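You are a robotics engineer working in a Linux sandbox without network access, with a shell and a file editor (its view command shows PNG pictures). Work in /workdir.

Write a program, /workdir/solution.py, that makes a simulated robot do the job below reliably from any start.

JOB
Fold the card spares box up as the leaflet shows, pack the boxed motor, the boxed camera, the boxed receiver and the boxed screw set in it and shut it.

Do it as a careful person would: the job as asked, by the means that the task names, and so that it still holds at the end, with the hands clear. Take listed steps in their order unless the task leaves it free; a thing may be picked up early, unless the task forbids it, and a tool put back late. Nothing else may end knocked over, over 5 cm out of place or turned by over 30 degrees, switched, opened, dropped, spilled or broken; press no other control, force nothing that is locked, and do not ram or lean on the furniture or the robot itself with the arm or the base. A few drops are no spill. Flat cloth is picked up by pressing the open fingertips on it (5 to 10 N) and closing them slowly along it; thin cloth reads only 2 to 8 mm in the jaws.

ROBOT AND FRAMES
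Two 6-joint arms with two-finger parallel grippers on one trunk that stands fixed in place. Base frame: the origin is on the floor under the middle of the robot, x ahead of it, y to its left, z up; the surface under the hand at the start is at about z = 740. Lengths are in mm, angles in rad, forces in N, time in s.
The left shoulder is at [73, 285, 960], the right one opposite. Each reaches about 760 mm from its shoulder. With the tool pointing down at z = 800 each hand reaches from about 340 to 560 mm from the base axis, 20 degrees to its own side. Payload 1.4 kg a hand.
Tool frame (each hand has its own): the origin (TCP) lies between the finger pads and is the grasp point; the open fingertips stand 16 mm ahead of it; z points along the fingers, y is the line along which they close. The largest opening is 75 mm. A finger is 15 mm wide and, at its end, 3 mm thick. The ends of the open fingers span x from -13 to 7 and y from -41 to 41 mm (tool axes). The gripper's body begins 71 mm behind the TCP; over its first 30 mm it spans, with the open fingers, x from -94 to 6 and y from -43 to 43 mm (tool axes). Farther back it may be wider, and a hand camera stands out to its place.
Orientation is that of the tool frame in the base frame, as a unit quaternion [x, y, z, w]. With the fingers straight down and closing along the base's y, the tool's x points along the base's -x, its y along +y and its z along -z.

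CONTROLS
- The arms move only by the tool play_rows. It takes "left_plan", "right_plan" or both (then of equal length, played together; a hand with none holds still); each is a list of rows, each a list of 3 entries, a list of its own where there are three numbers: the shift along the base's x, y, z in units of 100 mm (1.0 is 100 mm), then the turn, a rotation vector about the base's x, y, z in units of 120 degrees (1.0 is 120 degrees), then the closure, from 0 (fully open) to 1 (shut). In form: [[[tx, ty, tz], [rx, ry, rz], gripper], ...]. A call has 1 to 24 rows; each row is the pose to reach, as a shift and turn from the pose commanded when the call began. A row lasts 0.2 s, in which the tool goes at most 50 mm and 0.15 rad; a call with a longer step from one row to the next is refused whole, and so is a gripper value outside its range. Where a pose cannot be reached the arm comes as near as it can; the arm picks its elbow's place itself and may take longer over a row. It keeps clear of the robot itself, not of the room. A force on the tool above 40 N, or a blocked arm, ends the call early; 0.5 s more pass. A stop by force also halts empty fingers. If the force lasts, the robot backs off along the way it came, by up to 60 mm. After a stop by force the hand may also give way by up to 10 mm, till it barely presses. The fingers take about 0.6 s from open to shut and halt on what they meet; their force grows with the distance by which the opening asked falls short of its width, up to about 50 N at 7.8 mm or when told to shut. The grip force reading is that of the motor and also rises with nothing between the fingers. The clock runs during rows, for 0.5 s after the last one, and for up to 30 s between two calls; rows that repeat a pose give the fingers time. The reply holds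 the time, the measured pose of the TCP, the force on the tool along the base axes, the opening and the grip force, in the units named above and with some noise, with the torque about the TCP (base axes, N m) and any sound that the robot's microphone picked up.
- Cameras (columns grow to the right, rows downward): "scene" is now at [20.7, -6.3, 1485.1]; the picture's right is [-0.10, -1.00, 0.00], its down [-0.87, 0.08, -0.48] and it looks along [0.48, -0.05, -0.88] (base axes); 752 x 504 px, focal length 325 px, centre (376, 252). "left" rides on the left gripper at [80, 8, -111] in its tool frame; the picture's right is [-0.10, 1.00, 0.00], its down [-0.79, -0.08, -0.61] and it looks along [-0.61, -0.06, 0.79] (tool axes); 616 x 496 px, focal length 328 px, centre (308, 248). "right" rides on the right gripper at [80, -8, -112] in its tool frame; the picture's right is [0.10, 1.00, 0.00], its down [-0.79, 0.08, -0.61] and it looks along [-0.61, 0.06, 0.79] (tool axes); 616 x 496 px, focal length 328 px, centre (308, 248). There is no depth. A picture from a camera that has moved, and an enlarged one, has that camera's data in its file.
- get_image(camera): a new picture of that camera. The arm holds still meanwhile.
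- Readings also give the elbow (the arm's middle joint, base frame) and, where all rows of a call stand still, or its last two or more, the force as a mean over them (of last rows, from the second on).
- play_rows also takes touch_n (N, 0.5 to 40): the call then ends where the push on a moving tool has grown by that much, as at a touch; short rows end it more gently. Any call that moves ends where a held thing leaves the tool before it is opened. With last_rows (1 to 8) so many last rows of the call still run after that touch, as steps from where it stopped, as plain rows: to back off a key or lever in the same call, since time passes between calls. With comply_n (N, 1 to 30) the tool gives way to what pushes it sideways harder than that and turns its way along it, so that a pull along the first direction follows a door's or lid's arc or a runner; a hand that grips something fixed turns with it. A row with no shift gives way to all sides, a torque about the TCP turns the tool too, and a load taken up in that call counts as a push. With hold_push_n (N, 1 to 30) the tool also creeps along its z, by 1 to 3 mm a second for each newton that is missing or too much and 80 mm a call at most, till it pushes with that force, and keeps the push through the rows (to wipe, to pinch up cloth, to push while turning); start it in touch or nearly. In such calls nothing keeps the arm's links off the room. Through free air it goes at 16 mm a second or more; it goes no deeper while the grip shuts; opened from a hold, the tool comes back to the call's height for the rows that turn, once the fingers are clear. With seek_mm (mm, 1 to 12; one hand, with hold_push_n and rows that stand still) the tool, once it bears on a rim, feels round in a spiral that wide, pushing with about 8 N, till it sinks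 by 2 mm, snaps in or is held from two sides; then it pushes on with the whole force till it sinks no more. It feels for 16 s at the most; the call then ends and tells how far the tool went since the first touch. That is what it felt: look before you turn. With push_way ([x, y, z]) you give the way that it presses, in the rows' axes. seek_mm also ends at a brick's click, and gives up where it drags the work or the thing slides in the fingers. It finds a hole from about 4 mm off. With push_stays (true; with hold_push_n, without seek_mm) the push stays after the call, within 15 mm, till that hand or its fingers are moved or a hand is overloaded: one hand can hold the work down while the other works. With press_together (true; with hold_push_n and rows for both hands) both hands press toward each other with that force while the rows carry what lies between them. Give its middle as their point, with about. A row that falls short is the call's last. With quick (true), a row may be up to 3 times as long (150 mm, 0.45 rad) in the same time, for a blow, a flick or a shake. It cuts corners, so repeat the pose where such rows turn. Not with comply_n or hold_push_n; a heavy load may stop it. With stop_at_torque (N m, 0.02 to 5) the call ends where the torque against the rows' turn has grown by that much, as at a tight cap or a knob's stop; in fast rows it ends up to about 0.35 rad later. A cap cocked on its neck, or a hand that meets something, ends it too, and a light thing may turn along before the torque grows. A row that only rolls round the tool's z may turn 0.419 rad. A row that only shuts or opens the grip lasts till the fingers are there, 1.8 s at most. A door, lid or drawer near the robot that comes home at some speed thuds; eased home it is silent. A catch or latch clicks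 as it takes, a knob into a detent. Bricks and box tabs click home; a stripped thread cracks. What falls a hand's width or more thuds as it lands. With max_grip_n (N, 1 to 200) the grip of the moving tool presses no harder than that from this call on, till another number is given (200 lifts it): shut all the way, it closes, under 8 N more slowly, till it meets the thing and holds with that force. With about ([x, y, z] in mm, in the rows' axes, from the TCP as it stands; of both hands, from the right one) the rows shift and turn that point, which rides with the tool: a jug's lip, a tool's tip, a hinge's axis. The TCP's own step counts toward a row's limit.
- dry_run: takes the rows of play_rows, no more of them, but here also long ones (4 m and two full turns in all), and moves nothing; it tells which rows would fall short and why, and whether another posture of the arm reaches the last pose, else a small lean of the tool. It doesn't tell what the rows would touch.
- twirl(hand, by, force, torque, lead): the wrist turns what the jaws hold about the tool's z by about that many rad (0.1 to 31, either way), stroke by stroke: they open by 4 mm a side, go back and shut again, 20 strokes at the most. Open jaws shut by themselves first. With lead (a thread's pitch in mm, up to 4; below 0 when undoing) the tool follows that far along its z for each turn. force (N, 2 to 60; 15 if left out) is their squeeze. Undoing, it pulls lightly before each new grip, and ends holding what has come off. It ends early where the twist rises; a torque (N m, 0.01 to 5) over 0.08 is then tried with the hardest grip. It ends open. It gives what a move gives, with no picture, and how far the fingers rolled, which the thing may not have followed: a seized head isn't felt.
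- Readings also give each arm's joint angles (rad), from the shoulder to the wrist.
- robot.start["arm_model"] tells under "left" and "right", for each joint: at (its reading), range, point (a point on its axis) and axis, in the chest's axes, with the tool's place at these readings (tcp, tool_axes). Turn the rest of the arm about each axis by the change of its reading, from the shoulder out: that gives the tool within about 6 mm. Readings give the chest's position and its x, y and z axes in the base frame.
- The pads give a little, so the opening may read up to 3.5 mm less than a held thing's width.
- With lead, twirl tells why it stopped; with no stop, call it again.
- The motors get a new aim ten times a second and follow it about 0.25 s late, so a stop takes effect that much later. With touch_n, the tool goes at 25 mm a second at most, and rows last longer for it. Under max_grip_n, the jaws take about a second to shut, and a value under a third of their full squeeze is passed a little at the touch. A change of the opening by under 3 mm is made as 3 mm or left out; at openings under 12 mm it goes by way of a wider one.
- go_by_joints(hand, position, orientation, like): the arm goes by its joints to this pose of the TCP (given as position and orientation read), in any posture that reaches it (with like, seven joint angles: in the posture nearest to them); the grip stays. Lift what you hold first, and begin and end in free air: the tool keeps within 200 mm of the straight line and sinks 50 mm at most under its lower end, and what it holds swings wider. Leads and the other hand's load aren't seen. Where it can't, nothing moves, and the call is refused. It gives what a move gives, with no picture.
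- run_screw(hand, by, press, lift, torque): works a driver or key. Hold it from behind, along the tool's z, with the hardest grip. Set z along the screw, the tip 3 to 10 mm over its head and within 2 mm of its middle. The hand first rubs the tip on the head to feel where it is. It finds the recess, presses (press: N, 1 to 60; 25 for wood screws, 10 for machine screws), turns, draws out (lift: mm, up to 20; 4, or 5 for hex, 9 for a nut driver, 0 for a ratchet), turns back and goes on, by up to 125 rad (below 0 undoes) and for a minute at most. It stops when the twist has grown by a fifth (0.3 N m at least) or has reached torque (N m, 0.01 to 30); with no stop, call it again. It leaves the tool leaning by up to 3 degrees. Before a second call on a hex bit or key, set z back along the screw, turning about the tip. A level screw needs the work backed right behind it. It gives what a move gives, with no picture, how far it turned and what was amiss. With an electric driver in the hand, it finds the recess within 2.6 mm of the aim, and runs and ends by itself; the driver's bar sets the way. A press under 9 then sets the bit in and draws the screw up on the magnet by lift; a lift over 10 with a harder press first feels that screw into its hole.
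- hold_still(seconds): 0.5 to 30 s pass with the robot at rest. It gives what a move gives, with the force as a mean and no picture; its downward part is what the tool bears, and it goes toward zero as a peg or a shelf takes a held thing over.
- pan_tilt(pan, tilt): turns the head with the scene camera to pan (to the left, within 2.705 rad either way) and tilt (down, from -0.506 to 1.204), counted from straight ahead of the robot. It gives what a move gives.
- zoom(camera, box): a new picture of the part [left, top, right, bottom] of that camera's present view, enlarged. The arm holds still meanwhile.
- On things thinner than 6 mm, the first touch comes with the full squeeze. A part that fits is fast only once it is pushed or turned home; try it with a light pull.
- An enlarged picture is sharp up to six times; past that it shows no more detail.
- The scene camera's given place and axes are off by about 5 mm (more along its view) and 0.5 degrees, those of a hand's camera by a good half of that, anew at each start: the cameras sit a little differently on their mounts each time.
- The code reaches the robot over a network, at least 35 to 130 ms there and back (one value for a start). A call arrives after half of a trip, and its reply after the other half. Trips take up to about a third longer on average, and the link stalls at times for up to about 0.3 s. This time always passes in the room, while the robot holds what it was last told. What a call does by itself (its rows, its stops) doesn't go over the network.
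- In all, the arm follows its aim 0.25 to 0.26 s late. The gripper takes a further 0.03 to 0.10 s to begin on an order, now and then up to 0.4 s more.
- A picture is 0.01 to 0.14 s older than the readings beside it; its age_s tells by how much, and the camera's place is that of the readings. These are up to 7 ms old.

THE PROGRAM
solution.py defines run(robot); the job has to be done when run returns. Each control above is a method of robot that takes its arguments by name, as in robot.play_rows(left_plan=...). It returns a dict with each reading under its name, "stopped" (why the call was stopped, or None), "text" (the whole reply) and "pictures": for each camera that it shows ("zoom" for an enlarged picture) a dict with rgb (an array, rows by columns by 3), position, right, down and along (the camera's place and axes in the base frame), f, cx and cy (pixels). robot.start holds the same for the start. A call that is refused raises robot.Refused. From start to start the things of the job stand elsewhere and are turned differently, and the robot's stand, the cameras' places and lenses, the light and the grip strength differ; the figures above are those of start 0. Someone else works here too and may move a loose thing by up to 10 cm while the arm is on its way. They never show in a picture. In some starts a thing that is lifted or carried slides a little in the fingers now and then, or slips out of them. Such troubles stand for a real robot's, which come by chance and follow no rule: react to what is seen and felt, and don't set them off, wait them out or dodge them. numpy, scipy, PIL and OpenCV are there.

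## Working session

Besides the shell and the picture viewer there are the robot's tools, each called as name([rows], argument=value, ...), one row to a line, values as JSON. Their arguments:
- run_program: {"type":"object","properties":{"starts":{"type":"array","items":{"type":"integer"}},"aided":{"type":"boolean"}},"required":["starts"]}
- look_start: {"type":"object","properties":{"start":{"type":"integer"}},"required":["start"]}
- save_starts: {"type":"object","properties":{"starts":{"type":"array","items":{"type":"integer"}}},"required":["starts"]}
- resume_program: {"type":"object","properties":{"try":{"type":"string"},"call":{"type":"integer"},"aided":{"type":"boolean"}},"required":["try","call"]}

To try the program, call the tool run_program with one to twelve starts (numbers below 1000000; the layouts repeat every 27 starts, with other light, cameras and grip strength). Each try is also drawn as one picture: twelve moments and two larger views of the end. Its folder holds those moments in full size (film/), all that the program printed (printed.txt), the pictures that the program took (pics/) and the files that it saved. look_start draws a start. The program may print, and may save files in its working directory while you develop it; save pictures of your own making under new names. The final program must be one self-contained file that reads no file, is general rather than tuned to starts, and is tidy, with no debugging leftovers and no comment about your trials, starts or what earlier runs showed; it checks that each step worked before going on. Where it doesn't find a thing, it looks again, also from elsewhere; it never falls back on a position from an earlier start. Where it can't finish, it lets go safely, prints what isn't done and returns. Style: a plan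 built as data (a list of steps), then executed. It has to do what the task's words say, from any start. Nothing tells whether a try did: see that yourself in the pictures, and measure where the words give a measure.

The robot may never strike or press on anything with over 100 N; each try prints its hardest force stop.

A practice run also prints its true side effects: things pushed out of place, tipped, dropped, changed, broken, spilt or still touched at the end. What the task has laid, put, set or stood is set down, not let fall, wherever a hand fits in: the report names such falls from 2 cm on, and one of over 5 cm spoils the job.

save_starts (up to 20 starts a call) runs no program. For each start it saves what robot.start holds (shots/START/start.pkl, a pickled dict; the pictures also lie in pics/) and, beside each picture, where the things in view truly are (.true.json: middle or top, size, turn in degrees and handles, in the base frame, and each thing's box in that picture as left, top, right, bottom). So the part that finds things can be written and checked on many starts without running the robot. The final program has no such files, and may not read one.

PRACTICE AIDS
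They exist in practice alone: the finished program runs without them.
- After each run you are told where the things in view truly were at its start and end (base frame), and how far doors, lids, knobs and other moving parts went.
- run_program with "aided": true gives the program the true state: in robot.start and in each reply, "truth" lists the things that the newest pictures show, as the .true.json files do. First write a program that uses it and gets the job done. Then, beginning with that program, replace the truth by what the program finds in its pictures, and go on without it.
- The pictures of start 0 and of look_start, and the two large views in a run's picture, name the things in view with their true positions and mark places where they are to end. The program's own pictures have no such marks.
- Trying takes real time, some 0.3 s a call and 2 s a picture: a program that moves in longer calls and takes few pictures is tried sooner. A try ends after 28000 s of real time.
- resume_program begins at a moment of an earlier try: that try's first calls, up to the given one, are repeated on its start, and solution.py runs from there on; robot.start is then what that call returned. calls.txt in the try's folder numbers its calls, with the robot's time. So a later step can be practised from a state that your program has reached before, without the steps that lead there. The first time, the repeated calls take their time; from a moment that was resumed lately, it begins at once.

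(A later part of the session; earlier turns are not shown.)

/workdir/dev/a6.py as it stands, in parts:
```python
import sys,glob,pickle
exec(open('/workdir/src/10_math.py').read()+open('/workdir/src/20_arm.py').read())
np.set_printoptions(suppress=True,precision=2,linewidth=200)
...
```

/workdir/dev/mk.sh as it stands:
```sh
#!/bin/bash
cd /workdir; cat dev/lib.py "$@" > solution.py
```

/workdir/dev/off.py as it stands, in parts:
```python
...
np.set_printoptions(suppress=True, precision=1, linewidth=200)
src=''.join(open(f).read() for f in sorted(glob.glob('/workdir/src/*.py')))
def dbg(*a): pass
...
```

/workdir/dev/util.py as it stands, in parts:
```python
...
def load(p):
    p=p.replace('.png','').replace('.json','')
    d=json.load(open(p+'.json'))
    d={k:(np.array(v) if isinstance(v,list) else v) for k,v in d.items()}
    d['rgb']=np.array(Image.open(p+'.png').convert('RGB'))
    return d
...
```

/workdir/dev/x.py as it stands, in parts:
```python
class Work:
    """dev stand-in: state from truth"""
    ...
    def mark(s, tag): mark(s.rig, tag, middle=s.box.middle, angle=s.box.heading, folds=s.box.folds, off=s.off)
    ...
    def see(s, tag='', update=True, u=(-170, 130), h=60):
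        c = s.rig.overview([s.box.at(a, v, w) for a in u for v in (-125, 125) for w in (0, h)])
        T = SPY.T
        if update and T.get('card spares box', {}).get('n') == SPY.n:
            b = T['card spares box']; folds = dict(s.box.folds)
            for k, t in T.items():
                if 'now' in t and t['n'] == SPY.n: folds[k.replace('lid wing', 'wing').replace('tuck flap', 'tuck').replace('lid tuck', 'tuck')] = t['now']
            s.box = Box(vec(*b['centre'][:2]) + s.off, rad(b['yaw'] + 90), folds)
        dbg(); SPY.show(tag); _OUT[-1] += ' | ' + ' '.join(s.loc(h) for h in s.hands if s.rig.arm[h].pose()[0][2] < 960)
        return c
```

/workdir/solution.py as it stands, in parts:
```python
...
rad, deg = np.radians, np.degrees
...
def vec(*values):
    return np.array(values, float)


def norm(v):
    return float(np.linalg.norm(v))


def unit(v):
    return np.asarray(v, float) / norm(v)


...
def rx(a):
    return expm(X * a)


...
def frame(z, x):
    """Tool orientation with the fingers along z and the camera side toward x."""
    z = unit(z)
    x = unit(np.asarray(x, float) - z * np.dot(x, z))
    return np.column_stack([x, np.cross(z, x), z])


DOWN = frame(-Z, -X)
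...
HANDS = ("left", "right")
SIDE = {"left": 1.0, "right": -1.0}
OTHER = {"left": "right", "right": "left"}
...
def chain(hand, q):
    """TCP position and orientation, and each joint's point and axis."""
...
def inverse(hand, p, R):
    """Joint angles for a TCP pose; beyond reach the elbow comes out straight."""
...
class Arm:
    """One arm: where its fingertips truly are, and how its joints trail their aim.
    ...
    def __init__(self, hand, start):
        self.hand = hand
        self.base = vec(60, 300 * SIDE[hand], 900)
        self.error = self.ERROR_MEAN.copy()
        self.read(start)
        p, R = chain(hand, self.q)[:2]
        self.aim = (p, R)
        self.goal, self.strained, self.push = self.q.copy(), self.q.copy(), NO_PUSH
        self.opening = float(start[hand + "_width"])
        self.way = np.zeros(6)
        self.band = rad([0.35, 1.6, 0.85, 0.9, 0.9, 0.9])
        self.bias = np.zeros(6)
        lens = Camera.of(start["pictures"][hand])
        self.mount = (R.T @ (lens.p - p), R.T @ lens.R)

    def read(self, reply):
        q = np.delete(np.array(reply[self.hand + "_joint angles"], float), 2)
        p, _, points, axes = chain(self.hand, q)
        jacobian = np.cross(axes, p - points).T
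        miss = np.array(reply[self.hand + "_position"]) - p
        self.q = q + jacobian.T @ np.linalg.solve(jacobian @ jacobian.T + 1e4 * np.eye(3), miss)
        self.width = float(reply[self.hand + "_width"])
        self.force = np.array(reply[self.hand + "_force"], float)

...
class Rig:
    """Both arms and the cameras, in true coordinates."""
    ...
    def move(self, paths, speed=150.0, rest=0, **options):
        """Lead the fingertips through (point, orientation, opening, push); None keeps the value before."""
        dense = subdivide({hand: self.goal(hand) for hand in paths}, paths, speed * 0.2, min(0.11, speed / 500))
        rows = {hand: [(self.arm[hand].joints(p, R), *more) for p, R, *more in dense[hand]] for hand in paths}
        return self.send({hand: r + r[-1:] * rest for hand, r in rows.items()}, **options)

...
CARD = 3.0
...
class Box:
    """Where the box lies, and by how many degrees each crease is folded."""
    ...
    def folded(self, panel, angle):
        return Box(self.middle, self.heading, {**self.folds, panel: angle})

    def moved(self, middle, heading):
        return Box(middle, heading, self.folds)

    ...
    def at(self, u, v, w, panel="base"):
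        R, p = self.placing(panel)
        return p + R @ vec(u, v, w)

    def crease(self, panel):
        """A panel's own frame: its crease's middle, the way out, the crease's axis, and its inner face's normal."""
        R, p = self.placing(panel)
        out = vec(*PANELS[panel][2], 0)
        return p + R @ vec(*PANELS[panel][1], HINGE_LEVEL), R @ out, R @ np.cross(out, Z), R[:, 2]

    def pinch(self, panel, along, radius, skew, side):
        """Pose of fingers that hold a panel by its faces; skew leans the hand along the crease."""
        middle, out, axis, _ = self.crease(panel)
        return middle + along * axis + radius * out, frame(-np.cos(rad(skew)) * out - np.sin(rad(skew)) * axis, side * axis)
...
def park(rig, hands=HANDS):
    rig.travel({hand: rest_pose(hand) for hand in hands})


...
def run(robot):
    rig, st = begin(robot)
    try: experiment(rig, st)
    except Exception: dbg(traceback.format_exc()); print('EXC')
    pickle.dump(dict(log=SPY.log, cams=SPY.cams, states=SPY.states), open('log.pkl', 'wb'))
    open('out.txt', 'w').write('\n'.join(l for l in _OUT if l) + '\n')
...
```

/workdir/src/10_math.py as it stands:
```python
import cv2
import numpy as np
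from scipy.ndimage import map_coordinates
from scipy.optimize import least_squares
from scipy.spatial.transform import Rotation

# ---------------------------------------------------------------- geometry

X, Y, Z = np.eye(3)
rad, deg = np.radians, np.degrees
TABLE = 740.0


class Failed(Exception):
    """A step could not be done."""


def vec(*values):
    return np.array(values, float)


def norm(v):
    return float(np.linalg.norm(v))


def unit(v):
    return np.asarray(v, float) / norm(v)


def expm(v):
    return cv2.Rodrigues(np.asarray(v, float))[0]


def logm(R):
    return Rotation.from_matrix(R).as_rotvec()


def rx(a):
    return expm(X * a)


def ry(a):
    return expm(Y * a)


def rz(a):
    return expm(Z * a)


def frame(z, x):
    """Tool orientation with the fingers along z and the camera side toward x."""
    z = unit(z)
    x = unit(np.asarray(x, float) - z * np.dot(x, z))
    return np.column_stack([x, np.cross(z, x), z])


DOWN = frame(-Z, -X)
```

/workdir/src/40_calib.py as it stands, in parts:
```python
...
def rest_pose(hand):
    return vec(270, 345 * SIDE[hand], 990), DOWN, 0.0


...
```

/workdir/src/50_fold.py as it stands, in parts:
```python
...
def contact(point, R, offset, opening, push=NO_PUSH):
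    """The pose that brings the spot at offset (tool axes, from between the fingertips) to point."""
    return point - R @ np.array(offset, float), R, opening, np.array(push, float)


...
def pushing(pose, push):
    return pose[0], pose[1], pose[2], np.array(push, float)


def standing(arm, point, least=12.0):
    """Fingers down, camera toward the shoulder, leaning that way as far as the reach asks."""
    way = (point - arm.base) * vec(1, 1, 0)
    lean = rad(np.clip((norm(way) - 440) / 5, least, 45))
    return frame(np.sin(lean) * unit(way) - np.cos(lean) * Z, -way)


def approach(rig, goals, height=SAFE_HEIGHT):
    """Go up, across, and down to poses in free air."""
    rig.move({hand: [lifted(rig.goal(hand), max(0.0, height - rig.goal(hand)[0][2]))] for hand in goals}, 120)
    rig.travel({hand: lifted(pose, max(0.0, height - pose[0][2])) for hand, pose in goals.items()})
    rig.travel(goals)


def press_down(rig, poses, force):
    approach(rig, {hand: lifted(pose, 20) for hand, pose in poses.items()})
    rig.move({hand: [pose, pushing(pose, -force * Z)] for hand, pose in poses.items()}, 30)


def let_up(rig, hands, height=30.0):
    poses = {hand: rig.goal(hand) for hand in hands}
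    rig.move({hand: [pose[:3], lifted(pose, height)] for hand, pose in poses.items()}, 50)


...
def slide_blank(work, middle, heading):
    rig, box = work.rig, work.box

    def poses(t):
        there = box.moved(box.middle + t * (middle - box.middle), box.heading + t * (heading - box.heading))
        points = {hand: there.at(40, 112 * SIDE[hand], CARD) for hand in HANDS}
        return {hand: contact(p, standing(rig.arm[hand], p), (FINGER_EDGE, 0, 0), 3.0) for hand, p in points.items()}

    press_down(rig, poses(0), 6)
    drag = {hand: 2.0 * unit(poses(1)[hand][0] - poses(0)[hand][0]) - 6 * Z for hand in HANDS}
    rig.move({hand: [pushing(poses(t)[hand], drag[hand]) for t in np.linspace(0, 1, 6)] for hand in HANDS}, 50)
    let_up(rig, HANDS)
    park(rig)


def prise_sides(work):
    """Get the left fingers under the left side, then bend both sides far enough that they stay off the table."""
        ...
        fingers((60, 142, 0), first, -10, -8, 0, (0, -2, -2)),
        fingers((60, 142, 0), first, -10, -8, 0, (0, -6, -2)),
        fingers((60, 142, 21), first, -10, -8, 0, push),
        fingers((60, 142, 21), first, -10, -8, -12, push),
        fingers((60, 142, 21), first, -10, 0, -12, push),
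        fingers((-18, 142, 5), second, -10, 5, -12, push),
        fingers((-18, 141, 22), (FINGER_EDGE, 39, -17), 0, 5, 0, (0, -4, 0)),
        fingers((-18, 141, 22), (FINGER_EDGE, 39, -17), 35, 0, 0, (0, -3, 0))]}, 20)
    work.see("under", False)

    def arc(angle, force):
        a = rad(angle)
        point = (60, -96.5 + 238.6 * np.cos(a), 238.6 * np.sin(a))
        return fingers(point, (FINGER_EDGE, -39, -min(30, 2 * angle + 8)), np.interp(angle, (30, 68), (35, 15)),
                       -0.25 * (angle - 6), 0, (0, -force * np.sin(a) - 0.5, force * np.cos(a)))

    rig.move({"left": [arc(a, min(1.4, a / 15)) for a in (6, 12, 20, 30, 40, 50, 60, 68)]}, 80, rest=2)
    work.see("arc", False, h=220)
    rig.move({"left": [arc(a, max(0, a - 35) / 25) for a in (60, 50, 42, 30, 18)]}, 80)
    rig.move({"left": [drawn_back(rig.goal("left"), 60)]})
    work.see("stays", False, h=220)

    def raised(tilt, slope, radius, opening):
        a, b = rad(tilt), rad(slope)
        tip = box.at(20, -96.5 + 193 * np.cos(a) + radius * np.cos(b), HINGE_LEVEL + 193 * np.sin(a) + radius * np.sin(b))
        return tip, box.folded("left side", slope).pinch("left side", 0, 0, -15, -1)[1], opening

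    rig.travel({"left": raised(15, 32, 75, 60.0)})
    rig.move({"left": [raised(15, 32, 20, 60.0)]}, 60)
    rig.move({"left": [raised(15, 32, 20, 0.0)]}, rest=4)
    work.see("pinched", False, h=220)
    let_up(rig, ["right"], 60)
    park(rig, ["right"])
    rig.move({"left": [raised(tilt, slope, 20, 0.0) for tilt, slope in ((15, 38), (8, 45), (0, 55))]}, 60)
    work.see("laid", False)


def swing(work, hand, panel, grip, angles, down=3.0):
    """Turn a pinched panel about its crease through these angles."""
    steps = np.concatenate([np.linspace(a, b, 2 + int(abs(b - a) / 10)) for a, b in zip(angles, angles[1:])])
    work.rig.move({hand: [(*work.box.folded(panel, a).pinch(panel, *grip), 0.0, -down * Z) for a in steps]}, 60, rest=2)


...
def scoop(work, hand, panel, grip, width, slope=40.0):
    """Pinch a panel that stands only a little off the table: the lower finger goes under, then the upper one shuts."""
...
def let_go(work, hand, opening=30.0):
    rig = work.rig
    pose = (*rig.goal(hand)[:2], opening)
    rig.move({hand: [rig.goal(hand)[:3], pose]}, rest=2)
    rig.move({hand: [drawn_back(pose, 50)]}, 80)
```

```bash
cd /workdir && cat > dev/smoke.py <<'EOF'
"""kinematic smoke test of solution.py: exceptions, joint limits, hand-hand / plate clearances"""
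import sys, os, pickle, json, numpy as np
sys.path.insert(0, '/workdir'); os.chdir('/tmp')
import solution as S
def spheres(h, q, o):
    p, R, pts, _ = S.chain(h, q); L = []
    for z in (0, 15, 30, 45, 60, 72, 85):
        for x in np.linspace(max(-94, -6 - .93 * z), 6, 2 + z // 15):
            for k in (-1, 1): L.append((x, k * min(45, o / 2 + 3 + .12 * z + .0016 * z * z), -z, 0))
    L += [(x, y, z, 0) for x in (-94, -68, -42, -16, 10) for y in (-45, -22, 0, 22, 45) for z in (-87, -110)]
    L += [(-44, 0, z, 29) for z in (-125, -150)] + [(80, 8 * S.SIDE[h], -127, 17), (20, 0, -135, 6), (50, 0, -131, 6)]
    L = np.array(L, float); W = np.c_[p + (L[:, :3] + [0, 0, 16]) @ R.T, L[:, 3]]
    return np.r_[W, [[*pts[4], 42], [*pts[3], 45]] + [[*(pts[3] + t * (pts[2] - pts[3])), 38] for t in (.25, .5, .75, 1)]]
class Fake:
    class Refused(Exception): pass
    def __init__(s):
        s.start = pickle.load(open('/workdir/shots/1/start.pkl', 'rb')); s.n = 0; s.rows = 0; s.warn = {}
        st = pickle.loads(S.zlib.decompress(S.base64.b64decode(S.STATE))) if S.STATE else None
        s.aim = {h: st['arms'][h]['aim'] if st else S.Arm(h, s.start).aim for h in S.HANDS}; s.w = {h: 0. for h in S.HANDS}; s.n = st['n'] if st else 0
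        s.q = {h: S.inverse(h, *s.aim[h]) for h in S.HANDS}; s.goals = {h: [] for h in S.HANDS}
    def reply(s):
        r = dict(stopped=None, text='', pictures={}, t=0.)
        for h in S.HANDS:
            q = s.q[h]; r.update({h + '_joint angles': np.insert(q, 2, 0), h + '_position': S.chain(h, q)[0], h + '_width': max(2, s.w[h]), h + '_force': [0, 0, 0], h + '_torque': [0, 0, 0], h + '_finger_force': 0})
        return r
    def note(s, key, value, info=''):
        f = sys._getframe(); names = []
        while f:
            if f.f_code.co_filename.endswith('solution.py') and f.f_code.co_name not in ('call', 'send', 'move', 'travel', 'run'): names.append(f.f_code.co_name)
            f = f.f_back
        key = (key, '<'.join(names[:3]))
        if key not in s.warn or value < s.warn[key][0]: s.warn[key] = (value, s.n, info)
    def send(s, rows):
        for i in range(len(next(iter(rows.values())))):
            for h in rows:
                q = s.q[h] = rows[h][i][0]; s.w[h] = rows[h][i][1]; m = np.minimum(q - S.JOINT_LOW, S.JOINT_HIGH - q)
                if m.min() < .06: s.note('limit %s j%d' % (h, m.argmin()), S.deg(m.min()), np.round(S.chain(h, q)[0]))
            B = {h: spheres(h, s.q[h], s.w[h]) for h in S.HANDS}; a, b = B['left'], B['right']
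            d = (np.linalg.norm(a[:, None, :3] - b[None, :, :3], axis=2) - a[:, None, 3] - b[None, :, 3]).min()
            if d < 30: s.note('hands', d)
            for h in rows:
                c = B[h]; d = (np.hypot(np.maximum(c[:, 0] - 147, 0), np.maximum(c[:, 2] - 893, 0)) - c[:, 3]).min()
                if d < 20: s.note('plate ' + h, d)
                d = (c[30:, 2] - c[30:, 3]).min() - 740
                if d < 10: s.note('table ' + h, d)
    def play_rows(s, **k): s.n += 1; s.rows += max(len(k.get(h + '_plan', [])) for h in S.HANDS); return s.reply()
    def hold_still(s, **k): s.n += 1; return s.reply()
    def get_image(s, camera): s.n += 1; return dict(text='', pictures={camera: s.start['pictures'][camera]})
    def zoom(s, camera, box): s.n += 1; return dict(text='', pictures={'zoom': s.start['pictures'][camera]})
f = Fake(); send = S.Rig.send
def spy(rig, rows, **o): f.send(rows); return send(rig, rows, **o)
S.Rig.send = spy; S.SMOKE = [float(a) for a in sys.argv[1:]] or True
S.run(f)
for (k, where), (v, n, info) in f.warn.items(): print('%s %.0f call %d %s %s' % (k, v, n, where, info))
t = open('/tmp/out.txt').read()
print(t[t.index('Traceback'):] if 'Traceback' in t else 'smoke ok', f.n, 'calls', f.rows, 'rows')
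EOF
python3 - <<'EOF'
s=open('/workdir/dev/x.py').read()
s='SMOKE = False\n'+s.replace("        T = SPY.T\n","        T = SPY.T\n        if SMOKE: return c\n")
s+='''    def expect(s, **folds):
        s.box = Box(s.box.middle, s.box.heading, {**s.box.folds, **{k.replace('_', ' '): v for k, v in folds.items()}})
'''
open('/workdir/dev/x.py','w').write(s)
s=open('/workdir/src/50_fold.py').read()
s=s.replace('''    work.see("under", False)
''','').replace('''    work.see("arc", False, h=220)
''','').replace('''    work.see("stays", False, h=220)
''','').replace('''    work.see("pinched", False, h=220)
''','')
s=s.replace("pinch(\"left side\", 0, 0, -15, -1)","pinch(\"left side\", 0, 0, -28, -1)")
s=s.replace("2.0 * unit(poses(1)","3.5 * unit(poses(1)").replace("- 6 * Z for","- 8 * Z for").replace("poses(0), 6)","poses(0), 8)")
s=s.replace('''    let_up(rig, HANDS)
    park(rig)
''','''    let_up(rig, HANDS)
    park(rig)
    work.box = box.moved(middle, heading)
''')
s+='''

def crease_hard(work, hand, panel, grip, start, end=147):
    """Card springs back by nearly half, so bend it far over, twice."""
    for angles in ((start, end), (end, 100, end)):
        swing(work, hand, panel, grip, angles)
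        work.rig.robot.hold_still(seconds=10)
    swing(work, hand, panel, grip, (end, 85), 1.0)
    let_go(work, hand, 36.0)
    work.box = work.box.folded(panel, 83)


def leading_spot(R, normal, depth, opening=0.0):
    """The spot of the fingers, up to depth from their tips, that meets a face first which they push along normal."""
    corners = np.array([(x, y * (opening / 2 + 3 + 0.12 * z), -z) for z in (0, depth) for x in (6, -6 - 0.93 * z)
                        for y in (-1, 1)], float)
    lead = corners @ R.T @ normal
    weight = np.exp((lead - lead.max()) / 2.5)
    spot = weight @ corners / weight.sum()
    return spot + R.T @ normal * (lead.max() - spot @ R.T @ normal)


def fold_ear(work, hand, end):
    rig, box, s = work.rig, work.box, SIDE[hand]
    panel, ahead = "%s %s ear" % (hand, end), 1.0 if end == "back" else -1.0
    holder = box.R @ rx(s * rad(22)) @ DOWN
    press_down(rig, {OTHER[hand]: contact(box.at(-25 * ahead, -45 * s, CARD), holder, (0, 0, 0), 0.0)}, 18)
    R = box.R @ rx(-s * rad(20)) @ frame(-Z, s * Y)

    def pose(angle, force, gap=0.0):
        middle, out, axis, normal = box.folded(panel, angle).crease(panel)
        spot = leading_spot(R, normal, 16)
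        tip = middle + 36 * out - (CARD / 2 + gap) * normal - R @ spot
        up = axis * np.sign(axis[2])
        return tip + up * (5 - (tip - middle) @ up), R, 0.0, force * normal

    start = min(box.folds[panel], 60)
    approach(rig, {hand: pose(start, 0, 10)[:3]})
    rig.move({hand: [pose(a, 0.5 + a / 60) for a in np.linspace(start, 145, 12)]}, 60, rest=3)
    work.see(panel, False)
    rig.move({hand: [pose(a, f, gap) for a, f, gap in ((120, 1.5, 0), (95, 0.5, 0), (70, 0, 6))]}, 80)
    let_up(rig, HANDS, 60)
    work.box = work.box.folded(panel, 72)
'''
open('/workdir/src/50_fold.py','w').write(s)
EOF
cat > dev/e4.py <<'EOF'
def experiment(rig, st):
    w = Work(rig, st)
    goal = vec(379, 134) + w.off if SMOKE in (True, False) else vec(*SMOKE)
    for i in range(2):
        slide_blank(w, goal, rad(-30)); w.see('slid')
    w.mark('slid')
    prise_sides(w)
    crease_hard(w, 'left', 'left side', (20, 20, -28, -1), 55); w.expect(right_side=20); w.see('left')
    g = scoop(w, 'left', 'right side', (0, 22, 28, 1), 45.6); w.see('pinched', False)
    crease_hard(w, 'left', 'right side', g, 40); park(rig); w.see('right')
    w.mark('sides')
    for hand in HANDS:
        for end in ('front', 'back'):
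            fold_ear(w, hand, end); park(rig); w.see('ear')
    w.mark('ears')
EOF
dev/go dev/e4.py 006 cal; for a in "345 100" "400 250"; do echo == $a; python3 dev/smoke.py $a; done
```

```text
EXC
limit left j3 3 call 37 approach<press_down<slide_blank [ 272.  327. 1007.]
limit left j3 3 call 43 park<slide_blank<experiment [ 271.  327. 1007.]
Traceback (most recent call last):
  File "/workdir/solution.py", line 875, in run
    try: experiment(rig, st)
         ~~~~~~~~~~^^^^^^^^^
  File "/workdir/solution.py", line 907, in experiment
    slide_blank(w, goal, rad(-30)); w.see('slid')
    ~~~~~~~~~~~^^^^^^^^^^^^^^^^^^^
  File "/workdir/solution.py", line 688, in slide_blank
    rig.move({hand: [pushing(poses(t)[hand], drag[hand]) for t in np.linspace(0, 1, 6)] for hand in HANDS}, 50)
    ~~~~~~~~^^^^^^^^^^^^^^^^^^^^^^^^^^^^^^^^^^^^^^^^^^^^^^^^^^^^^^^^^^^^^^^^^^^^^^^^^^^^^^^^^^^^^^^^^^^^^^^^^^^
  File "/workdir/solution.py", line 243, in move
    return self.send({hand: r + r[-1:] * rest for hand, r in rows.items()}, **options)
           ~~~~~~~~~^^^^^^^^^^^^^^^^^^^^^^^^^^^^^^^^^^^^^^^^^^^^^^^^^^^^^^^^^^^^^^^^^^
  File "/workdir/dev/smoke.py", line 51, in spy
    def spy(rig, rows, **o): f.send(rows); return send(rig, rows, **o)
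                                                  ~~~~^^^^^^^^^^^^^^^^
  File "/workdir/solution.py", line 217, in send
    aims = subdivide(last, aims, 49.0, 0.148)
  File "/workdir/solution.py", line 282, in subdivide
    steps = {hand: (end[hand][0] - start[hand][0], logm(end[hand][1] @ start[hand][1].T),
                                                   ~~~~^^^^^^^^^^^^^^^^^^^^^^^^^^^^^^^^^
  File "/workdir/solution.py", line 35, in logm
    return Rotation.from_matrix(R).as_rotvec()
           ~~~~~~~~~~~~~~~~~~~~^^^
  File "scipy/spatial/transform/_rotation.pyx", line 1159, in scipy.spatial.transform._rotation.Rotation.from_matrix
numpy.linalg.LinAlgError: SVD did not converge

 49 calls 93 rows
== 345 100
EXC
limit left j3 3 call 37 approach<press_down<slide_blank [ 272.  327. 1007.]
limit left j3 3 call 43 park<slide_blank<experiment [ 271.  327. 1007.]
Traceback (most recent call last):
  File "/workdir/solution.py", line 875, in run
    try: experiment(rig, st)
         ~~~~~~~~~~^^^^^^^^^
  File "/workdir/solution.py", line 907, in experiment
    slide_blank(w, goal, rad(-30)); w.see('slid')
    ~~~~~~~~~~~^^^^^^^^^^^^^^^^^^^
  File "/workdir/solution.py", line 688, in slide_blank
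    rig.move({hand: [pushing(poses(t)[hand], drag[hand]) for t in np.linspace(0, 1, 6)] for hand in HANDS}, 50)
    ~~~~~~~~^^^^^^^^^^^^^^^^^^^^^^^^^^^^^^^^^^^^^^^^^^^^^^^^^^^^^^^^^^^^^^^^^^^^^^^^^^^^^^^^^^^^^^^^^^^^^^^^^^^
  File "/workdir/solution.py", line 243, in move
    return self.send({hand: r + r[-1:] * rest for hand, r in rows.items()}, **options)
           ~~~~~~~~~^^^^^^^^^^^^^^^^^^^^^^^^^^^^^^^^^^^^^^^^^^^^^^^^^^^^^^^^^^^^^^^^^^
  File "/workdir/dev/smoke.py", line 51, in spy
    def spy(rig, rows, **o): f.send(rows); return send(rig, rows, **o)
                                                  ~~~~^^^^^^^^^^^^^^^^
  File "/workdir/solution.py", line 217, in send
    aims = subdivide(last, aims, 49.0, 0.148)
  File "/workdir/solution.py", line 282, in subdivide
    steps = {hand: (end[hand][0] - start[hand][0], logm(end[hand][1] @ start[hand][1].T),
                                                   ~~~~^^^^^^^^^^^^^^^^^^^^^^^^^^^^^^^^^
  File "/workdir/solution.py", line 35, in logm
    return Rotation.from_matrix(R).as_rotvec()
           ~~~~~~~~~~~~~~~~~~~~^^^
  File "scipy/spatial/transform/_rotation.pyx", line 1159, in scipy.spatial.transform._rotation.Rotation.from_matrix
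numpy.linalg.LinAlgError: SVD did not converge

 49 calls 93 rows
== 400 250
EXC
limit left j3 3 call 37 approach<press_down<slide_blank [ 272.  327. 1007.]
limit left j3 3 call 43 park<slide_blank<experiment [ 271.  327. 1007.]
Traceback (most recent call last):
  File "/workdir/solution.py", line 875, in run
    try: experiment(rig, st)
         ~~~~~~~~~~^^^^^^^^^
  File "/workdir/solution.py", line 907, in experiment
    slide_blank(w, goal, rad(-30)); w.see('slid')
    ~~~~~~~~~~~^^^^^^^^^^^^^^^^^^^
  File "/workdir/solution.py", line 688, in slide_blank
    rig.move({hand: [pushing(poses(t)[hand], drag[hand]) for t in np.linspace(0, 1, 6)] for hand in HANDS}, 50)
    ~~~~~~~~^^^^^^^^^^^^^^^^^^^^^^^^^^^^^^^^^^^^^^^^^^^^^^^^^^^^^^^^^^^^^^^^^^^^^^^^^^^^^^^^^^^^^^^^^^^^^^^^^^^
  File "/workdir/solution.py", line 243, in move
    return self.send({hand: r + r[-1:] * rest for hand, r in rows.items()}, **options)
           ~~~~~~~~~^^^^^^^^^^^^^^^^^^^^^^^^^^^^^^^^^^^^^^^^^^^^^^^^^^^^^^^^^^^^^^^^^^
  File "/workdir/dev/smoke.py", line 51, in spy
    def spy(rig, rows, **o): f.send(rows); return send(rig, rows, **o)
                                                  ~~~~^^^^^^^^^^^^^^^^
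  File "/workdir/solution.py", line 217, in send
    aims = subdivide(last, aims, 49.0, 0.148)
  File "/workdir/solution.py", line 282, in subdivide
    steps = {hand: (end[hand][0] - start[hand][0], logm(end[hand][1] @ start[hand][1].T),
                                                   ~~~~^^^^^^^^^^^^^^^^^^^^^^^^^^^^^^^^^
  File "/workdir/solution.py", line 35, in logm
    return Rotation.from_matrix(R).as_rotvec()
           ~~~~~~~~~~~~~~~~~~~~^^^
  File "scipy/spatial/transform/_rotation.pyx", line 1159, in scipy.spatial.transform._rotation.Rotation.from_matrix
numpy.linalg.LinAlgError: SVD did not converge

 49 calls 101 rowsresume 006_start1 37
/workdir/solution.py:27: RuntimeWarning: invalid value encountered in divide
  return np.asarray(v, float) / norm(v)
numpy/linalg/_linalg.py:2431: RuntimeWarning: invalid value encountered in det
  r = _umath_linalg.det(a, signature=signature)
/workdir/solution.py:27: RuntimeWarning: invalid value encountered in divide
  return np.asarray(v, float) / norm(v)
numpy/linalg/_linalg.py:2431: RuntimeWarning: invalid value encountered in det
  r = _umath_linalg.det(a, signature=signature)
/workdir/solution.py:27: RuntimeWarning: invalid value encountered in divide
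  return np.asarray(v, float) / norm(v)
numpy/linalg/_linalg.py:2431: RuntimeWarning: invalid value encountered in det
  r = _umath_linalg.det(a, signature=signature)
```

```bash
cd /workdir && python3 - <<'EOF'
s=open('src/10_math.py').read()
s=s.replace("return np.asarray(v, float) / norm(v)","return np.asarray(v, float) / max(norm(v), 1e-9)")
open('src/10_math.py','w').write(s)
s=open('src/40_calib.py').read()
s=s.replace("return vec(270, 345 * SIDE[hand], 990), DOWN, 0.0","return vec(300, 345 * SIDE[hand], 985), ry(rad(-12)) @ DOWN, 0.0")
open('src/40_calib.py','w').write(s)
s=open('src/50_fold.py').read()
old=s[s.index("    drag = {hand: 3.5"):s.index("    let_up(rig, HANDS)\n    park")]
new='''    rig.move({hand: [pushing(poses(t)[hand], 3.5 * unit(poses(t + 0.01)[hand][0] - poses(t)[hand][0]) - 8 * Z)
                     for t in np.linspace(0, 1, 8)] for hand in HANDS}, 50)
'''
open('src/50_fold.py','w').write(s.replace(old,new))
s=open('dev/smoke.py').read()
s=s.replace("print(t[t.index('Traceback'):] if","print('\\n'.join([l[:150] for l in t[t.index('Traceback'):].split('\\n') if l.strip() and l.strip()[0] not in '~^'][-9:]) if")
open('dev/smoke.py','w').write(s)
EOF
dev/go dev/e4.py 006 cal; for a in "345 100" "400 250"; do echo == $a; python3 dev/smoke.py $a; done
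```

```text
limit left j3 3 call 37 approach<press_down<slide_blank [ 272.  327. 1007.]
limit left j3 -24 call 65 prise_sides<experiment [470. 258. 852.]
plate left 17 call 83 approach<scoop<experiment 
plate left 19 call 84 scoop<experiment 
limit left j5 -9 call 102 approach<fold_ear<experiment [354. 301. 874.]
limit left j5 -7 call 104 fold_ear<experiment [349. 293. 782.]
limit left j5 -0 call 107 let_up<fold_ear<experiment [341. 260. 846.]
limit left j3 -17 call 115 approach<fold_ear<experiment [531. 196. 870.]
plate right 1 call 129 approach<fold_ear<experiment 
plate right 6 call 130 fold_ear<experiment 
smoke ok 149 calls 944 rows
== 345 100
limit left j3 3 call 37 approach<press_down<slide_blank [ 272.  327. 1007.]
limit left j3 -3 call 65 prise_sides<experiment [449. 210. 854.]
plate left -17 call 83 approach<scoop<experiment 
plate left -16 call 84 scoop<experiment 
plate left -4 call 87 swing<crease_hard<experiment 
plate left 8 call 94 let_go<crease_hard<experiment 
plate left 16 call 95 park<experiment 
limit left j5 2 call 102 approach<fold_ear<experiment [317. 253. 874.]
limit left j3 -2 call 115 approach<fold_ear<experiment [506. 145. 874.]
plate right -17 call 129 approach<fold_ear<experiment 
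plate right -17 call 130 fold_ear<experiment 
plate right -3 call 133 let_up<fold_ear<experiment 
smoke ok 149 calls 916 rows
== 400 250
limit left j3 3 call 37 approach<press_down<slide_blank [ 272.  327. 1007.]
limit left j3 -30 call 66 prise_sides<experiment [465. 346. 843.]
limit left j2 -10 call 60 prise_sides<experiment [492. 341. 763.]
table left 8 call 73 swing<crease_hard<experiment 
limit left j5 -24 call 102 approach<fold_ear<experiment [375. 395. 874.]
limit left j5 -23 call 104 fold_ear<experiment [369. 386. 781.]
limit left j5 -18 call 107 let_up<fold_ear<experiment [361. 353. 846.]
limit left j5 -11 call 108 park<experiment [358. 352. 853.]
limit left j3 -20 call 115 approach<fold_ear<experiment [536. 289. 866.]
limit left j2 -10 call 116 approach<fold_ear<experiment [553. 288. 780.]
limit left j2 -10 call 117 fold_ear<experiment [554. 280. 781.]
limit left j3 -4 call 120 let_up<fold_ear<experiment [530. 257. 845.]
limit left j3 1 call 121 park<experiment [519. 261. 853.]
limit left j3 -1 call 124 approach<press_down<fold_ear [448. 262. 878.]
limit right j2 -11 call 143 fold_ear<experiment [424. 140. 792.]
limit right j2 3 call 146 let_up<fold_ear<experiment [439. 107. 849.]
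smoke ok 149 calls 959 rowsresume 006_start1 37
```

```bash
cd /workdir && python3 - <<'EOF'
s=open('src/50_fold.py').read()
old=s[s.index("def standing("):s.index("def approach(")]
new='''def standing(arm, point, side=None, lean=0.0, turn=0.0):
    """Fingers down, the hand leaning toward its shoulder as far as the reach asks, and by lean degrees toward side.

    The camera faces the shoulder, or up to turn degrees from there toward side.
    """
    home = (arm.base - point) * vec(1, 1, 0)
    side = unit(home) if side is None else side
    slope = np.tan(rad(lean)) * side
    slope = slope + unit(home) * max(0.0, np.tan(rad(np.clip((norm(home) - 400) / 5.5, 0, 45))) - slope @ unit(home))
    swing = np.clip(np.arctan2(np.cross(home, side)[2], home @ side), -rad(turn), rad(turn))
    return frame(-Z - slope, rz(swing) @ home)


'''
s=s.replace(old,new).replace("standing(rig.arm[hand], p)","standing(rig.arm[hand], p, lean=12)")
s=s.replace("    R = box.R @ rx(-s * rad(20)) @ frame(-Z, s * Y)\n","    R = standing(rig.arm[hand], box.at(100 * ahead, 80 * s, 0), box.R @ (s * Y), 15, 25 if end == \"back\" else 75)\n")
s=s.replace("    holder = box.R @ rx(s * rad(22)) @ DOWN\n    press_down(rig, {OTHER[hand]: contact(box.at(-25 * ahead, -45 * s, CARD), holder, (0, 0, 0), 0.0)}, 18)\n",
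"""    spot = box.at(-25 * ahead, -40 * s, CARD)
    holder = standing(rig.arm[OTHER[hand]], spot, box.R @ (-s * Y), 20, -60 * (hand == "left"))
    press_down(rig, {OTHER[hand]: contact(spot, holder, (0, 0, 0), 0.0)}, 18)
""".replace(', -60 * (hand == "left")',''))
open('src/50_fold.py','w').write(s)
s=open('dev/e4.py').read()
s=s.replace("rad(-30)","rad(-14)").replace("vec(379, 134)","vec(379, 128)")
open('dev/e4.py','w').write(s)
EOF
dev/go dev/e4.py 006 cal; for a in "355 100" "385 240"; do echo == $a; python3 dev/smoke.py $a; done
```

```text
limit left j3 3 call 37 approach<press_down<slide_blank [ 272.  327. 1007.]
limit left j3 -7 call 82 approach<scoop<experiment [345. -12. 878.]
hands 8 call 104 fold_ear<experiment 
smoke ok 149 calls 916 rows
== 355 100
limit left j3 3 call 37 approach<press_down<slide_blank [ 272.  327. 1007.]
limit left j3 -26 call 82 approach<scoop<experiment [311. -38. 876.]
limit left j3 -9 call 84 scoop<experiment [315. -41. 776.]
limit left j3 -2 call 87 swing<crease_hard<experiment [326. -31. 778.]
hands 11 call 104 fold_ear<experiment 
plate right 15 call 129 approach<fold_ear<experiment 
plate right 18 call 130 fold_ear<experiment 
hands 30 call 146 let_up<fold_ear<experiment 
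smoke ok 149 calls 914 rows
== 385 240
limit left j3 3 call 37 approach<press_down<slide_blank [ 272.  327. 1007.]
limit left j3 -11 call 65 prise_sides<experiment [452. 368. 853.]
hands 16 call 104 fold_ear<experiment 
smoke ok 149 calls 922 rowsresume 006_start1 37
```

```bash
cd /workdir && sed -i 's/spot = box.at(-25 \* ahead, -40 \* s, CARD)/spot = box.at(-35 * ahead, -50 * s, CARD)/' src/50_fold.py && sed -i 's/(0, 22, 28, 1)/(0, 22, 33, 1)/' dev/e4.py && dev/go dev/e4.py 006 cal
```

```text
limit left j3 3 call 37 approach<press_down<slide_blank [ 272.  327. 1007.]
table left 9 call 90 swing<crease_hard<experiment 
hands 14 call 104 fold_ear<experiment 
smoke ok 149 calls 911 rowsresume 006_start1 37
```

resume_program(try="006_start1", call=37, aided=true)

```text
start 1: the program ran to its end; ended at 354 s after 113 calls; force stops 0; side effects: none; picture: runs/028_start1/film.png
truly, at the start (base frame, mm): card spares box middle [364.0, 94.0, 741.0], turned -83.0 degrees; boxed motor middle [292.0, -143.0, 759.0], turned -96.0 degrees; card spares box inside top [366.0, 94.0, 743.0], turned -83.0 degrees; boxed camera middle [289.0, -233.0, 758.0], turned -88.0 degrees; boxed receiver middle [384.0, -148.0, 754.0], turned -96.0 degrees; boxed screw set middle [381.0, -238.0, 755.0], turned -88.0 degrees; card spares box right front ear middle [277.0, -36.0, 741.0], turned to -0.0 degrees (shut 90.0, open 0.0); card spares box front wall middle [266.0, 82.0, 741.0], turned to -0.0 degrees (shut 90.0, open 0.0); card spares box wall top middle [240.0, 79.0, 741.0], turned to -0.0 degrees (shut 90.0, open 0.0); card spares box inner wall middle [215.0, 76.0, 741.0], turned to 0.0 degrees (shut 90.0, open 0.0); card spares box right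 side middle [378.0, -24.0, 741.0], turned to 0.0 degrees (shut 90.0, open 0.0); card spares box left front ear middle [249.0, 200.0, 741.0], turned to -0.0 degrees (shut 90.0, open 0.0); order tray middle [337.0, -191.0, 745.0], turned -92.0 degrees; card spares box left side middle [350.0, 212.0, 741.0], turned to 0.0 degrees (shut 90.0, open 0.0); card spares box right back ear middle [476.0, -12.0, 741.0], turned to 0.0 degrees (shut 90.0, open 0.0); card spares box back wall middle [463.0, 106.0, 741.0], turned to -0.0 degrees (shut 90.0, open 0.0)
truly, at the end (base frame, mm): card spares box middle [376.0, 110.0, 741.0], turned -107.0 degrees; boxed motor middle [292.0, -143.0, 759.0], turned -96.0 degrees; card spares box inside top [378.0, 109.0, 743.0], turned -107.0 degrees; boxed camera middle [289.0, -233.0, 758.0], turned -88.0 degrees; boxed receiver middle [384.0, -148.0, 754.0], turned -96.0 degrees; boxed screw set middle [381.0, -238.0, 755.0], turned -88.0 degrees; card spares box left front ear middle [307.0, 232.0, 764.0], turned to 0.9 degrees (shut 90.0, open 0.0); card spares box left side middle [404.0, 203.0, 764.0], turned to 86.8 degrees (shut 90.0, open 0.0); order tray middle [337.0, -191.0, 745.0], turned -92.0 degrees; card spares box inner wall middle [232.0, 153.0, 742.0], turned to 0.5 degrees (shut 90.0, open 0.0); card spares box wall top middle [256.0, 145.0, 742.0], turned to -0.0 degrees (shut 90.0, open 0.0); card spares box front wall middle [281.0, 138.0, 742.0], turned to 0.1 degrees (shut 90.0, open 0.0); card spares box left back ear middle [499.0, 174.0, 764.0], turned to 1.6 degrees (shut 90.0, open 0.0); landing pad middle [557.0, -363.0, 764.0], its own corners [[566.0, -369.0, 741.0], [483.0, -275.0, 750.0], [546.0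, -312.0, 830.0], [661.0, -477.0, 741.0]], 19% lying open; card spares box right front ear middle [250.0, 43.0, 764.0], turned to 2.2 degrees (shut 90.0, open 0.0); card spares box right side middle [348.0, 13.0, 764.0], turned to 79.0 degrees (shut 90.0, open 0.0)
truly, parts that move: card spares box right front ear turns from 90 (shut) to 0 (open) degrees: -0 at the start, -25.6 to 14 on the way, 2.2 at the end; card spares box front wall turns from 90 (shut) to 0 (open) degrees: -0 at the start, -0.1 to 7 on the way, 0.1 at the end; card spares box wall top turns from 90 (shut) to 0 (open) degrees: -0 at the start, -0.2 to -0 on the way, -0 at the end; card spares box inner wall turns from 90 (shut) to 0 (open) degrees: 0 at the start, 0 to 0.9 on the way, 0.5 at the end; card spares box right side turns from 90 (shut) to 0 (open) degrees: 0 at the start, 0 to 146.8 on the way, 79 at the end; card spares box left front ear turns from 90 (shut) to 0 (open) degrees: -0 at the start, -21.4 to 1.7 on the way, 0.9 at the end; card spares box left side turns from 90 (shut) to 0 (open) degrees: 0 at the start, 0 to 145.4 on the way, 86.8 at the end; card spares box right back ear turns from 90 (shut) to 0 (open) degrees: 0 at the start, -26.1 to 159 on the way, 83.7 at the end
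```

```bash
cd /workdir && dev/o
```

```text
== 028_start1
45 slid | box 374,113,742 -94 0   | 
53 slid | box 377,122,742 -99 0   | 
MARK slid call 53
73 laid | box 375,117,744 -99 2  B=3 F=1 lbe=1 L=51 R=19 | L [ 17.  101.   21.6] l-33,37 o2 F[ 3  1 -1]
81 left | box 376,123,741 -99 0  B=2 lbe=-10 lfe=-9 L=85 lid=-1 R=19 | L [ 1.7 99.9 68.8] l-29,5 o36 F[ 2 -1 -1]
87 pinched | box 380,128,741 -101 0  B=2 L=85 rlw=1 R=36 | L [   0.5 -114.3   21.3] l-47,-52 o3 F[ 1 -6 -2]
98 right | box 380,117,741 -100 0  B=2 lbe=-10 lfe=-9 L=85 rfe=-12 | 
MARK sides call 98
107 left front ear | box 380,117,741 -100 0  B=2 lbe=-10 lfe=2 L=119 rbe=-12 rfe=-12 R=86 | L [-45.1  87.6  34.6] l-1,10 o0 F[-3  2  2] R [ 32.  -52.2   1.8] l-2,-23 o0 F[ 1  1 21]
111 ear | box 375,117,741 -97 0  B=2 lbe=-10 lfe=1 L=87 rfe=-12 | 
120 left back ear | box 374,117,742 -97 0  lbe=13 L=101 rbe=-12 rfe=-12 R=86 | L [66.3 98.7 30.2] l-8,9 o0 F[6 1 0] R [-38.6 -52.8   1.8] l1,-19 o0 F[ 0  1 23]
124 ear | box 374,101,741 -102 0  B=1 lbe=2 lfe=1 L=87 rfe=-12 | 
133 right front ear | box 374,101,741 -102 0  B=1 in=1 lbe=2 lfe=1 L=87 rbe=-12 rfe=14 R=98 | L [31.3 49.1  3.6] l1,20 o0 F[-2  1 24] R [ -83.1 -105.5   33.9] l8,-8 o0 F[-3  2  3]
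137 ear | box 377,110,742 -107 0  lbe=2 lfe=1 L=87 rfe=2 R=88 | 
146 right back ear | box 376,110,741 -107 0  B=1 lbe=2 lfe=1 L=87 rbe=159 rfe=2 R=80 | L [-39.1  48.9   4. ] l1,20 o0 F[-1  1 25] R [ 49.  -77.2  30.1] l-4,-18 o0 F[ 4  3 -1]
150 ear | box 376,110,741 -107 0  lbe=2 lfe=1 L=87 rfe=2 R=79 | 
MARK ears call 150
```

```bash
cd /workdir
python3 - <<'EOF'
s=open('src/50_fold.py').read()
old=s[s.index("def standing("):s.index("def approach(")]
new='''def standing(arm, point, side=None, lean=0.0, camera=None):
    """Fingers down, the hand leaning by lean degrees toward side, and toward its shoulder as far as the reach asks.

    The camera faces the shoulder, or as nearly the given way as the wrist allows.
    """
    home = (arm.base - point) * vec(1, 1, 0)
    slope = np.tan(rad(lean)) * unit(home if side is None else side)
    slope = slope + unit(home) * max(0.0, np.tan(rad(np.clip((norm(home) - 400) / 5.5, 0, 45))) - slope @ unit(home))
    turn = 0.0 if camera is None else np.arctan2(np.cross(home, camera)[2], home @ camera)
    return frame(-Z - slope, rz(np.clip(turn, -rad(98), rad(98))) @ home)


'''
s=s.replace(old,new)
old=s[s.index("    R = standing(rig.arm[hand], box.at(100 * ahead"):s.index("    work.see(panel, False)")]
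new='''    facing = 1.0 if panel == "left front ear" else -1.0

    def pose(angle, force, gap=0.0):
        middle, out, axis, normal = box.folded(panel, angle).crease(panel)
        camera = facing * box.folded(panel, min(angle, 100)).crease(panel)[1]
        R = standing(rig.arm[hand], middle + 40 * out, box.R @ vec(min(0.0, 0.5 * ahead), s, 0), 25, camera)
        height = np.interp(angle, (0, 60, 110), (9, 15, 27))
        spot = leading_spot(R, normal, 45 - height)
        tip = middle + np.interp(angle, (60, 110), (44, 38)) * out - (CARD / 2 + gap) * normal - R @ spot
        return tip + axis * (TABLE + height - tip[2]) / axis[2], R, 0.0, force * normal

    start = min(box.folds[panel], 60)
    approach(rig, {hand: pose(start, 0, 10)[:3]})
    rig.move({hand: [pose(a, 0.8 + a / 150) for a in np.linspace(start, 50, 5)]}, 40)
    work.see("half", False)
    rig.move({hand: [pose(a, 0.8 + a / 150) for a in np.linspace(50, 145, 9)]}, 60, rest=3)
'''
s=s.replace(old,new)
open('src/50_fold.py','w').write(s)
EOF
cat > dev/e4.py <<'EOF'
def experiment(rig, st):
    w = Work(rig, st); w.expect(right_side=86, right_back_ear=-12)
    for hand in HANDS:
        for end in ('front', 'back'):
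            fold_ear(w, hand, end); park(rig); w.see('ear')
    w.mark('ears')
EOF
dev/go dev/e4.py 028 sides
```

```text
hands 19 call 122 fold_ear<experiment 
plate right 13 call 135 approach<fold_ear<experiment 
plate right -12 call 136 fold_ear<experiment 
smoke ok 159 calls 483 rowsresume 028_start1 98
```

```bash
cd /workdir && sed -i 's/box.R @ vec(min(0.0, 0.5 \* ahead), s, 0), 25, camera)/box.R @ vec(-0.5 if facing > 0 else 0.15, s, 0), 25, camera)/' src/50_fold.py && dev/go dev/e4.py 028 sides
```

```text
hands 22 call 122 fold_ear<experiment 
plate right 19 call 135 approach<fold_ear<experiment 
plate right 0 call 136 fold_ear<experiment 
smoke ok 159 calls 484 rowsresume 028_start1 98
```

resume_program(try="028_start1", call=98, aided=true)

```text
start 1: the program ran to its end; ended at 375 s after 61 calls; force stops 0; side effects: none; picture: runs/029_start1/film.png
truly, at the start (base frame, mm): card spares box middle [364.0, 94.0, 741.0], turned -83.0 degrees; boxed motor middle [292.0, -143.0, 759.0], turned -96.0 degrees; card spares box inside top [366.0, 94.0, 743.0], turned -83.0 degrees; boxed camera middle [289.0, -233.0, 758.0], turned -88.0 degrees; boxed receiver middle [384.0, -148.0, 754.0], turned -96.0 degrees; boxed screw set middle [381.0, -238.0, 755.0], turned -88.0 degrees; card spares box right front ear middle [277.0, -36.0, 741.0], turned to -0.0 degrees (shut 90.0, open 0.0); card spares box front wall middle [266.0, 82.0, 741.0], turned to -0.0 degrees (shut 90.0, open 0.0); card spares box wall top middle [240.0, 79.0, 741.0], turned to -0.0 degrees (shut 90.0, open 0.0); card spares box inner wall middle [215.0, 76.0, 741.0], turned to 0.0 degrees (shut 90.0, open 0.0); card spares box right side middle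 [378.0, -24.0, 741.0], turned to 0.0 degrees (shut 90.0, open 0.0); card spares box left front ear middle [249.0, 200.0, 741.0], turned to -0.0 degrees (shut 90.0, open 0.0); order tray middle [337.0, -191.0, 745.0], turned -92.0 degrees; card spares box left side middle [350.0, 212.0, 741.0], turned to 0.0 degrees (shut 90.0, open 0.0); card spares box right back ear middle [476.0, -12.0, 741.0], turned to 0.0 degrees (shut 90.0, open 0.0); card spares box back wall middle [463.0, 106.0, 741.0], turned to -0.0 degrees (shut 90.0, open 0.0)
truly, at the end (base frame, mm): card spares box middle [384.0, 112.0, 741.0], turned -100.0 degrees; boxed motor middle [292.0, -143.0, 759.0], turned -96.0 degrees; card spares box inside top [385.0, 112.0, 743.0], turned -100.0 degrees; boxed camera middle [289.0, -233.0, 758.0], turned -88.0 degrees; boxed receiver middle [384.0, -148.0, 754.0], turned -96.0 degrees; boxed screw set middle [381.0, -238.0, 755.0], turned -88.0 degrees; card spares box left front ear middle [306.0, 209.0, 767.0], turned to 43.5 degrees (shut 90.0, open 0.0); card spares box left side middle [402.0, 212.0, 764.0], turned to 79.4 degrees (shut 90.0, open 0.0); card spares box wall top middle [261.0, 135.0, 742.0], turned to -0.0 degrees (shut 90.0, open 0.0); card spares box front wall middle [286.0, 131.0, 742.0], turned to 0.0 degrees (shut 90.0, open 0.0); card spares box inner wall middle [236.0, 140.0, 742.0], turned to -0.0 degrees (shut 90.0, open 0.0); card spares box left back ear middle [481.0, 174.0, 768.0], turned to 62.7 degrees (shut 90.0, open 0.0); order tray middle [337.0, -191.0, 745.0], turned -92.0 degrees; card spares box right front ear middle [286.0, 52.0, 770.0], turned to 66.2 degrees (shut 90.0, open 0.0); landing pad middle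 [557.0, -363.0, 764.0], its own corners [[566.0, -369.0, 741.0], [483.0, -275.0, 750.0], [546.0, -312.0, 830.0], [661.0, -477.0, 741.0]], 19% lying open; card spares box back wall middle [481.0, 94.0, 742.0], turned to 1.5 degrees (shut 90.0, open 0.0)
truly, parts that move: card spares box right front ear turns from 90 (shut) to 0 (open) degrees: -0 at the start, -25.6 to 128.5 on the way, 66.2 at the end; card spares box front wall turns from 90 (shut) to 0 (open) degrees: -0 at the start, -0 to 7 on the way, 0 at the end; card spares box wall top turns from 90 (shut) to 0 (open) degrees: -0 at the start, -0 to -0 on the way, -0 at the end; card spares box inner wall turns from 90 (shut) to 0 (open) degrees: 0 at the start, 0 to 0 on the way, -0 at the end; card spares box right side turns from 90 (shut) to 0 (open) degrees: 0 at the start, 0 to 146.8 on the way, 75.3 at the end; card spares box left front ear turns from 90 (shut) to 0 (open) degrees: -0 at the start, -21.4 to 82.6 on the way, 43.5 at the end; card spares box left side turns from 90 (shut) to 0 (open) degrees: 0 at the start, 0 to 145.4 on the way, 79.4 at the end; card spares box right back ear turns from 90 (shut) to 0 (open) degrees: 0 at the start, -26.1 to 152.4 on the way, 79.1 at the end
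```

```bash
cd /workdir && dev/o
```

```text
== 029_start1
107 half | box 380,117,741 -100 0  B=2 lfe=52 L=85 lid=-1 rbe=-12 rfe=-12 R=86 | L [-105.    66.9   13.7] l-12,22 o0 F[0 2 2] R [ 32.4 -51.8   1.9] l-2,-23 o0 F[ 0 -1 23]
109 left front ear | box 381,117,741 -100 0  B=2 lfe=83 L=91 lid=-1 rbe=-12 rfe=-12 R=86 | L [-88.   45.1  20.1] l-3,22 o0 F[-9 -3  6] R [ 32.8 -51.7   1.8] l-2,-23 o0 F[ 2 -1 23]
113 ear | box 385,114,742 -100 0  B=3 lbe=-10 lfe=44 L=84 rfe=-12 | 
122 half | box 385,114,741 -100 0  B=1 lbe=49 L=91 lid=-1 rfe=-12 R=86 | L [108.8  65.1   8.8] l-7,25 o0 F[ 5 -1 -1] R [-37.8 -51.8   2.5] l0,-20 o0 F[ 0  0 22]
124 left back ear | box 385,114,741 -100 0  B=1 lbe=151 lfe=44 L=77 rbe=-12 rfe=-12 R=86 | L [40.8 70.  22.3] l3,24 o0 F[ 4 -1  0] R [-37.7 -51.8   2.6] l0,-20 o0 F[ 1  0 22]
128 ear | box 385,114,741 -100 0  B=1 lbe=80 lfe=44 L=77 rfe=-12 | 
  # 137 right hand out of reach, approached as far as the arm can: row 6 (row 6: the arm would meet the robot's body; short by 5.0 mm and 0.0 rad)
138 half | box 385,114,741 -100 0  B=2 lbe=59 lfe=44 L=79 lid=-1 rfe=10 R=86 | L [35.3 47.5  3.8] l-0,20 o0 F[-2  1 22] R [-108.4  -92.1   15.1] l4,-27 o0 F[ 1 -1 -1]
140 right front ear | box 385,114,741 -99 0  B=2 lbe=60 lfe=44 L=79 lid=-1 rfe=128 R=74 | L [35.6 47.3  3.7] l-0,21 o0 F[-2  0 24] R [-72.5 -90.8  31.2] l6,-25 o0 F[-2  3 -1]
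144 ear | box 386,113,741 -99 0  B=2 lbe=62 lfe=44 L=79 rfe=66 | 
153 half | box 385,113,741 -99 0  B=2 lbe=63 lfe=44 L=79 rbe=19 rlw=1 R=92 | L [-39.1  49.8   3.7] l1,20 o0 F[ 0  1 24] R [110.2 -87.   32.3] l-7,-32 o0 F[ 4  2 -1]
155 right back ear | box 384,113,741 -100 0  B=2 lbe=63 lfe=44 L=79 rbe=152 rfe=66 R=76 | L [-39.7  49.2   3.8] l1,20 o0 F[ 0  1 23] R [ 58.7 -86.7  45.4] l-2,-28 o0 F[ 5  3 -1]
159 ear | box 384,112,741 -100 0  B=2 lbe=63 lfe=44 L=79 rfe=66 | 
MARK ears call 159
```

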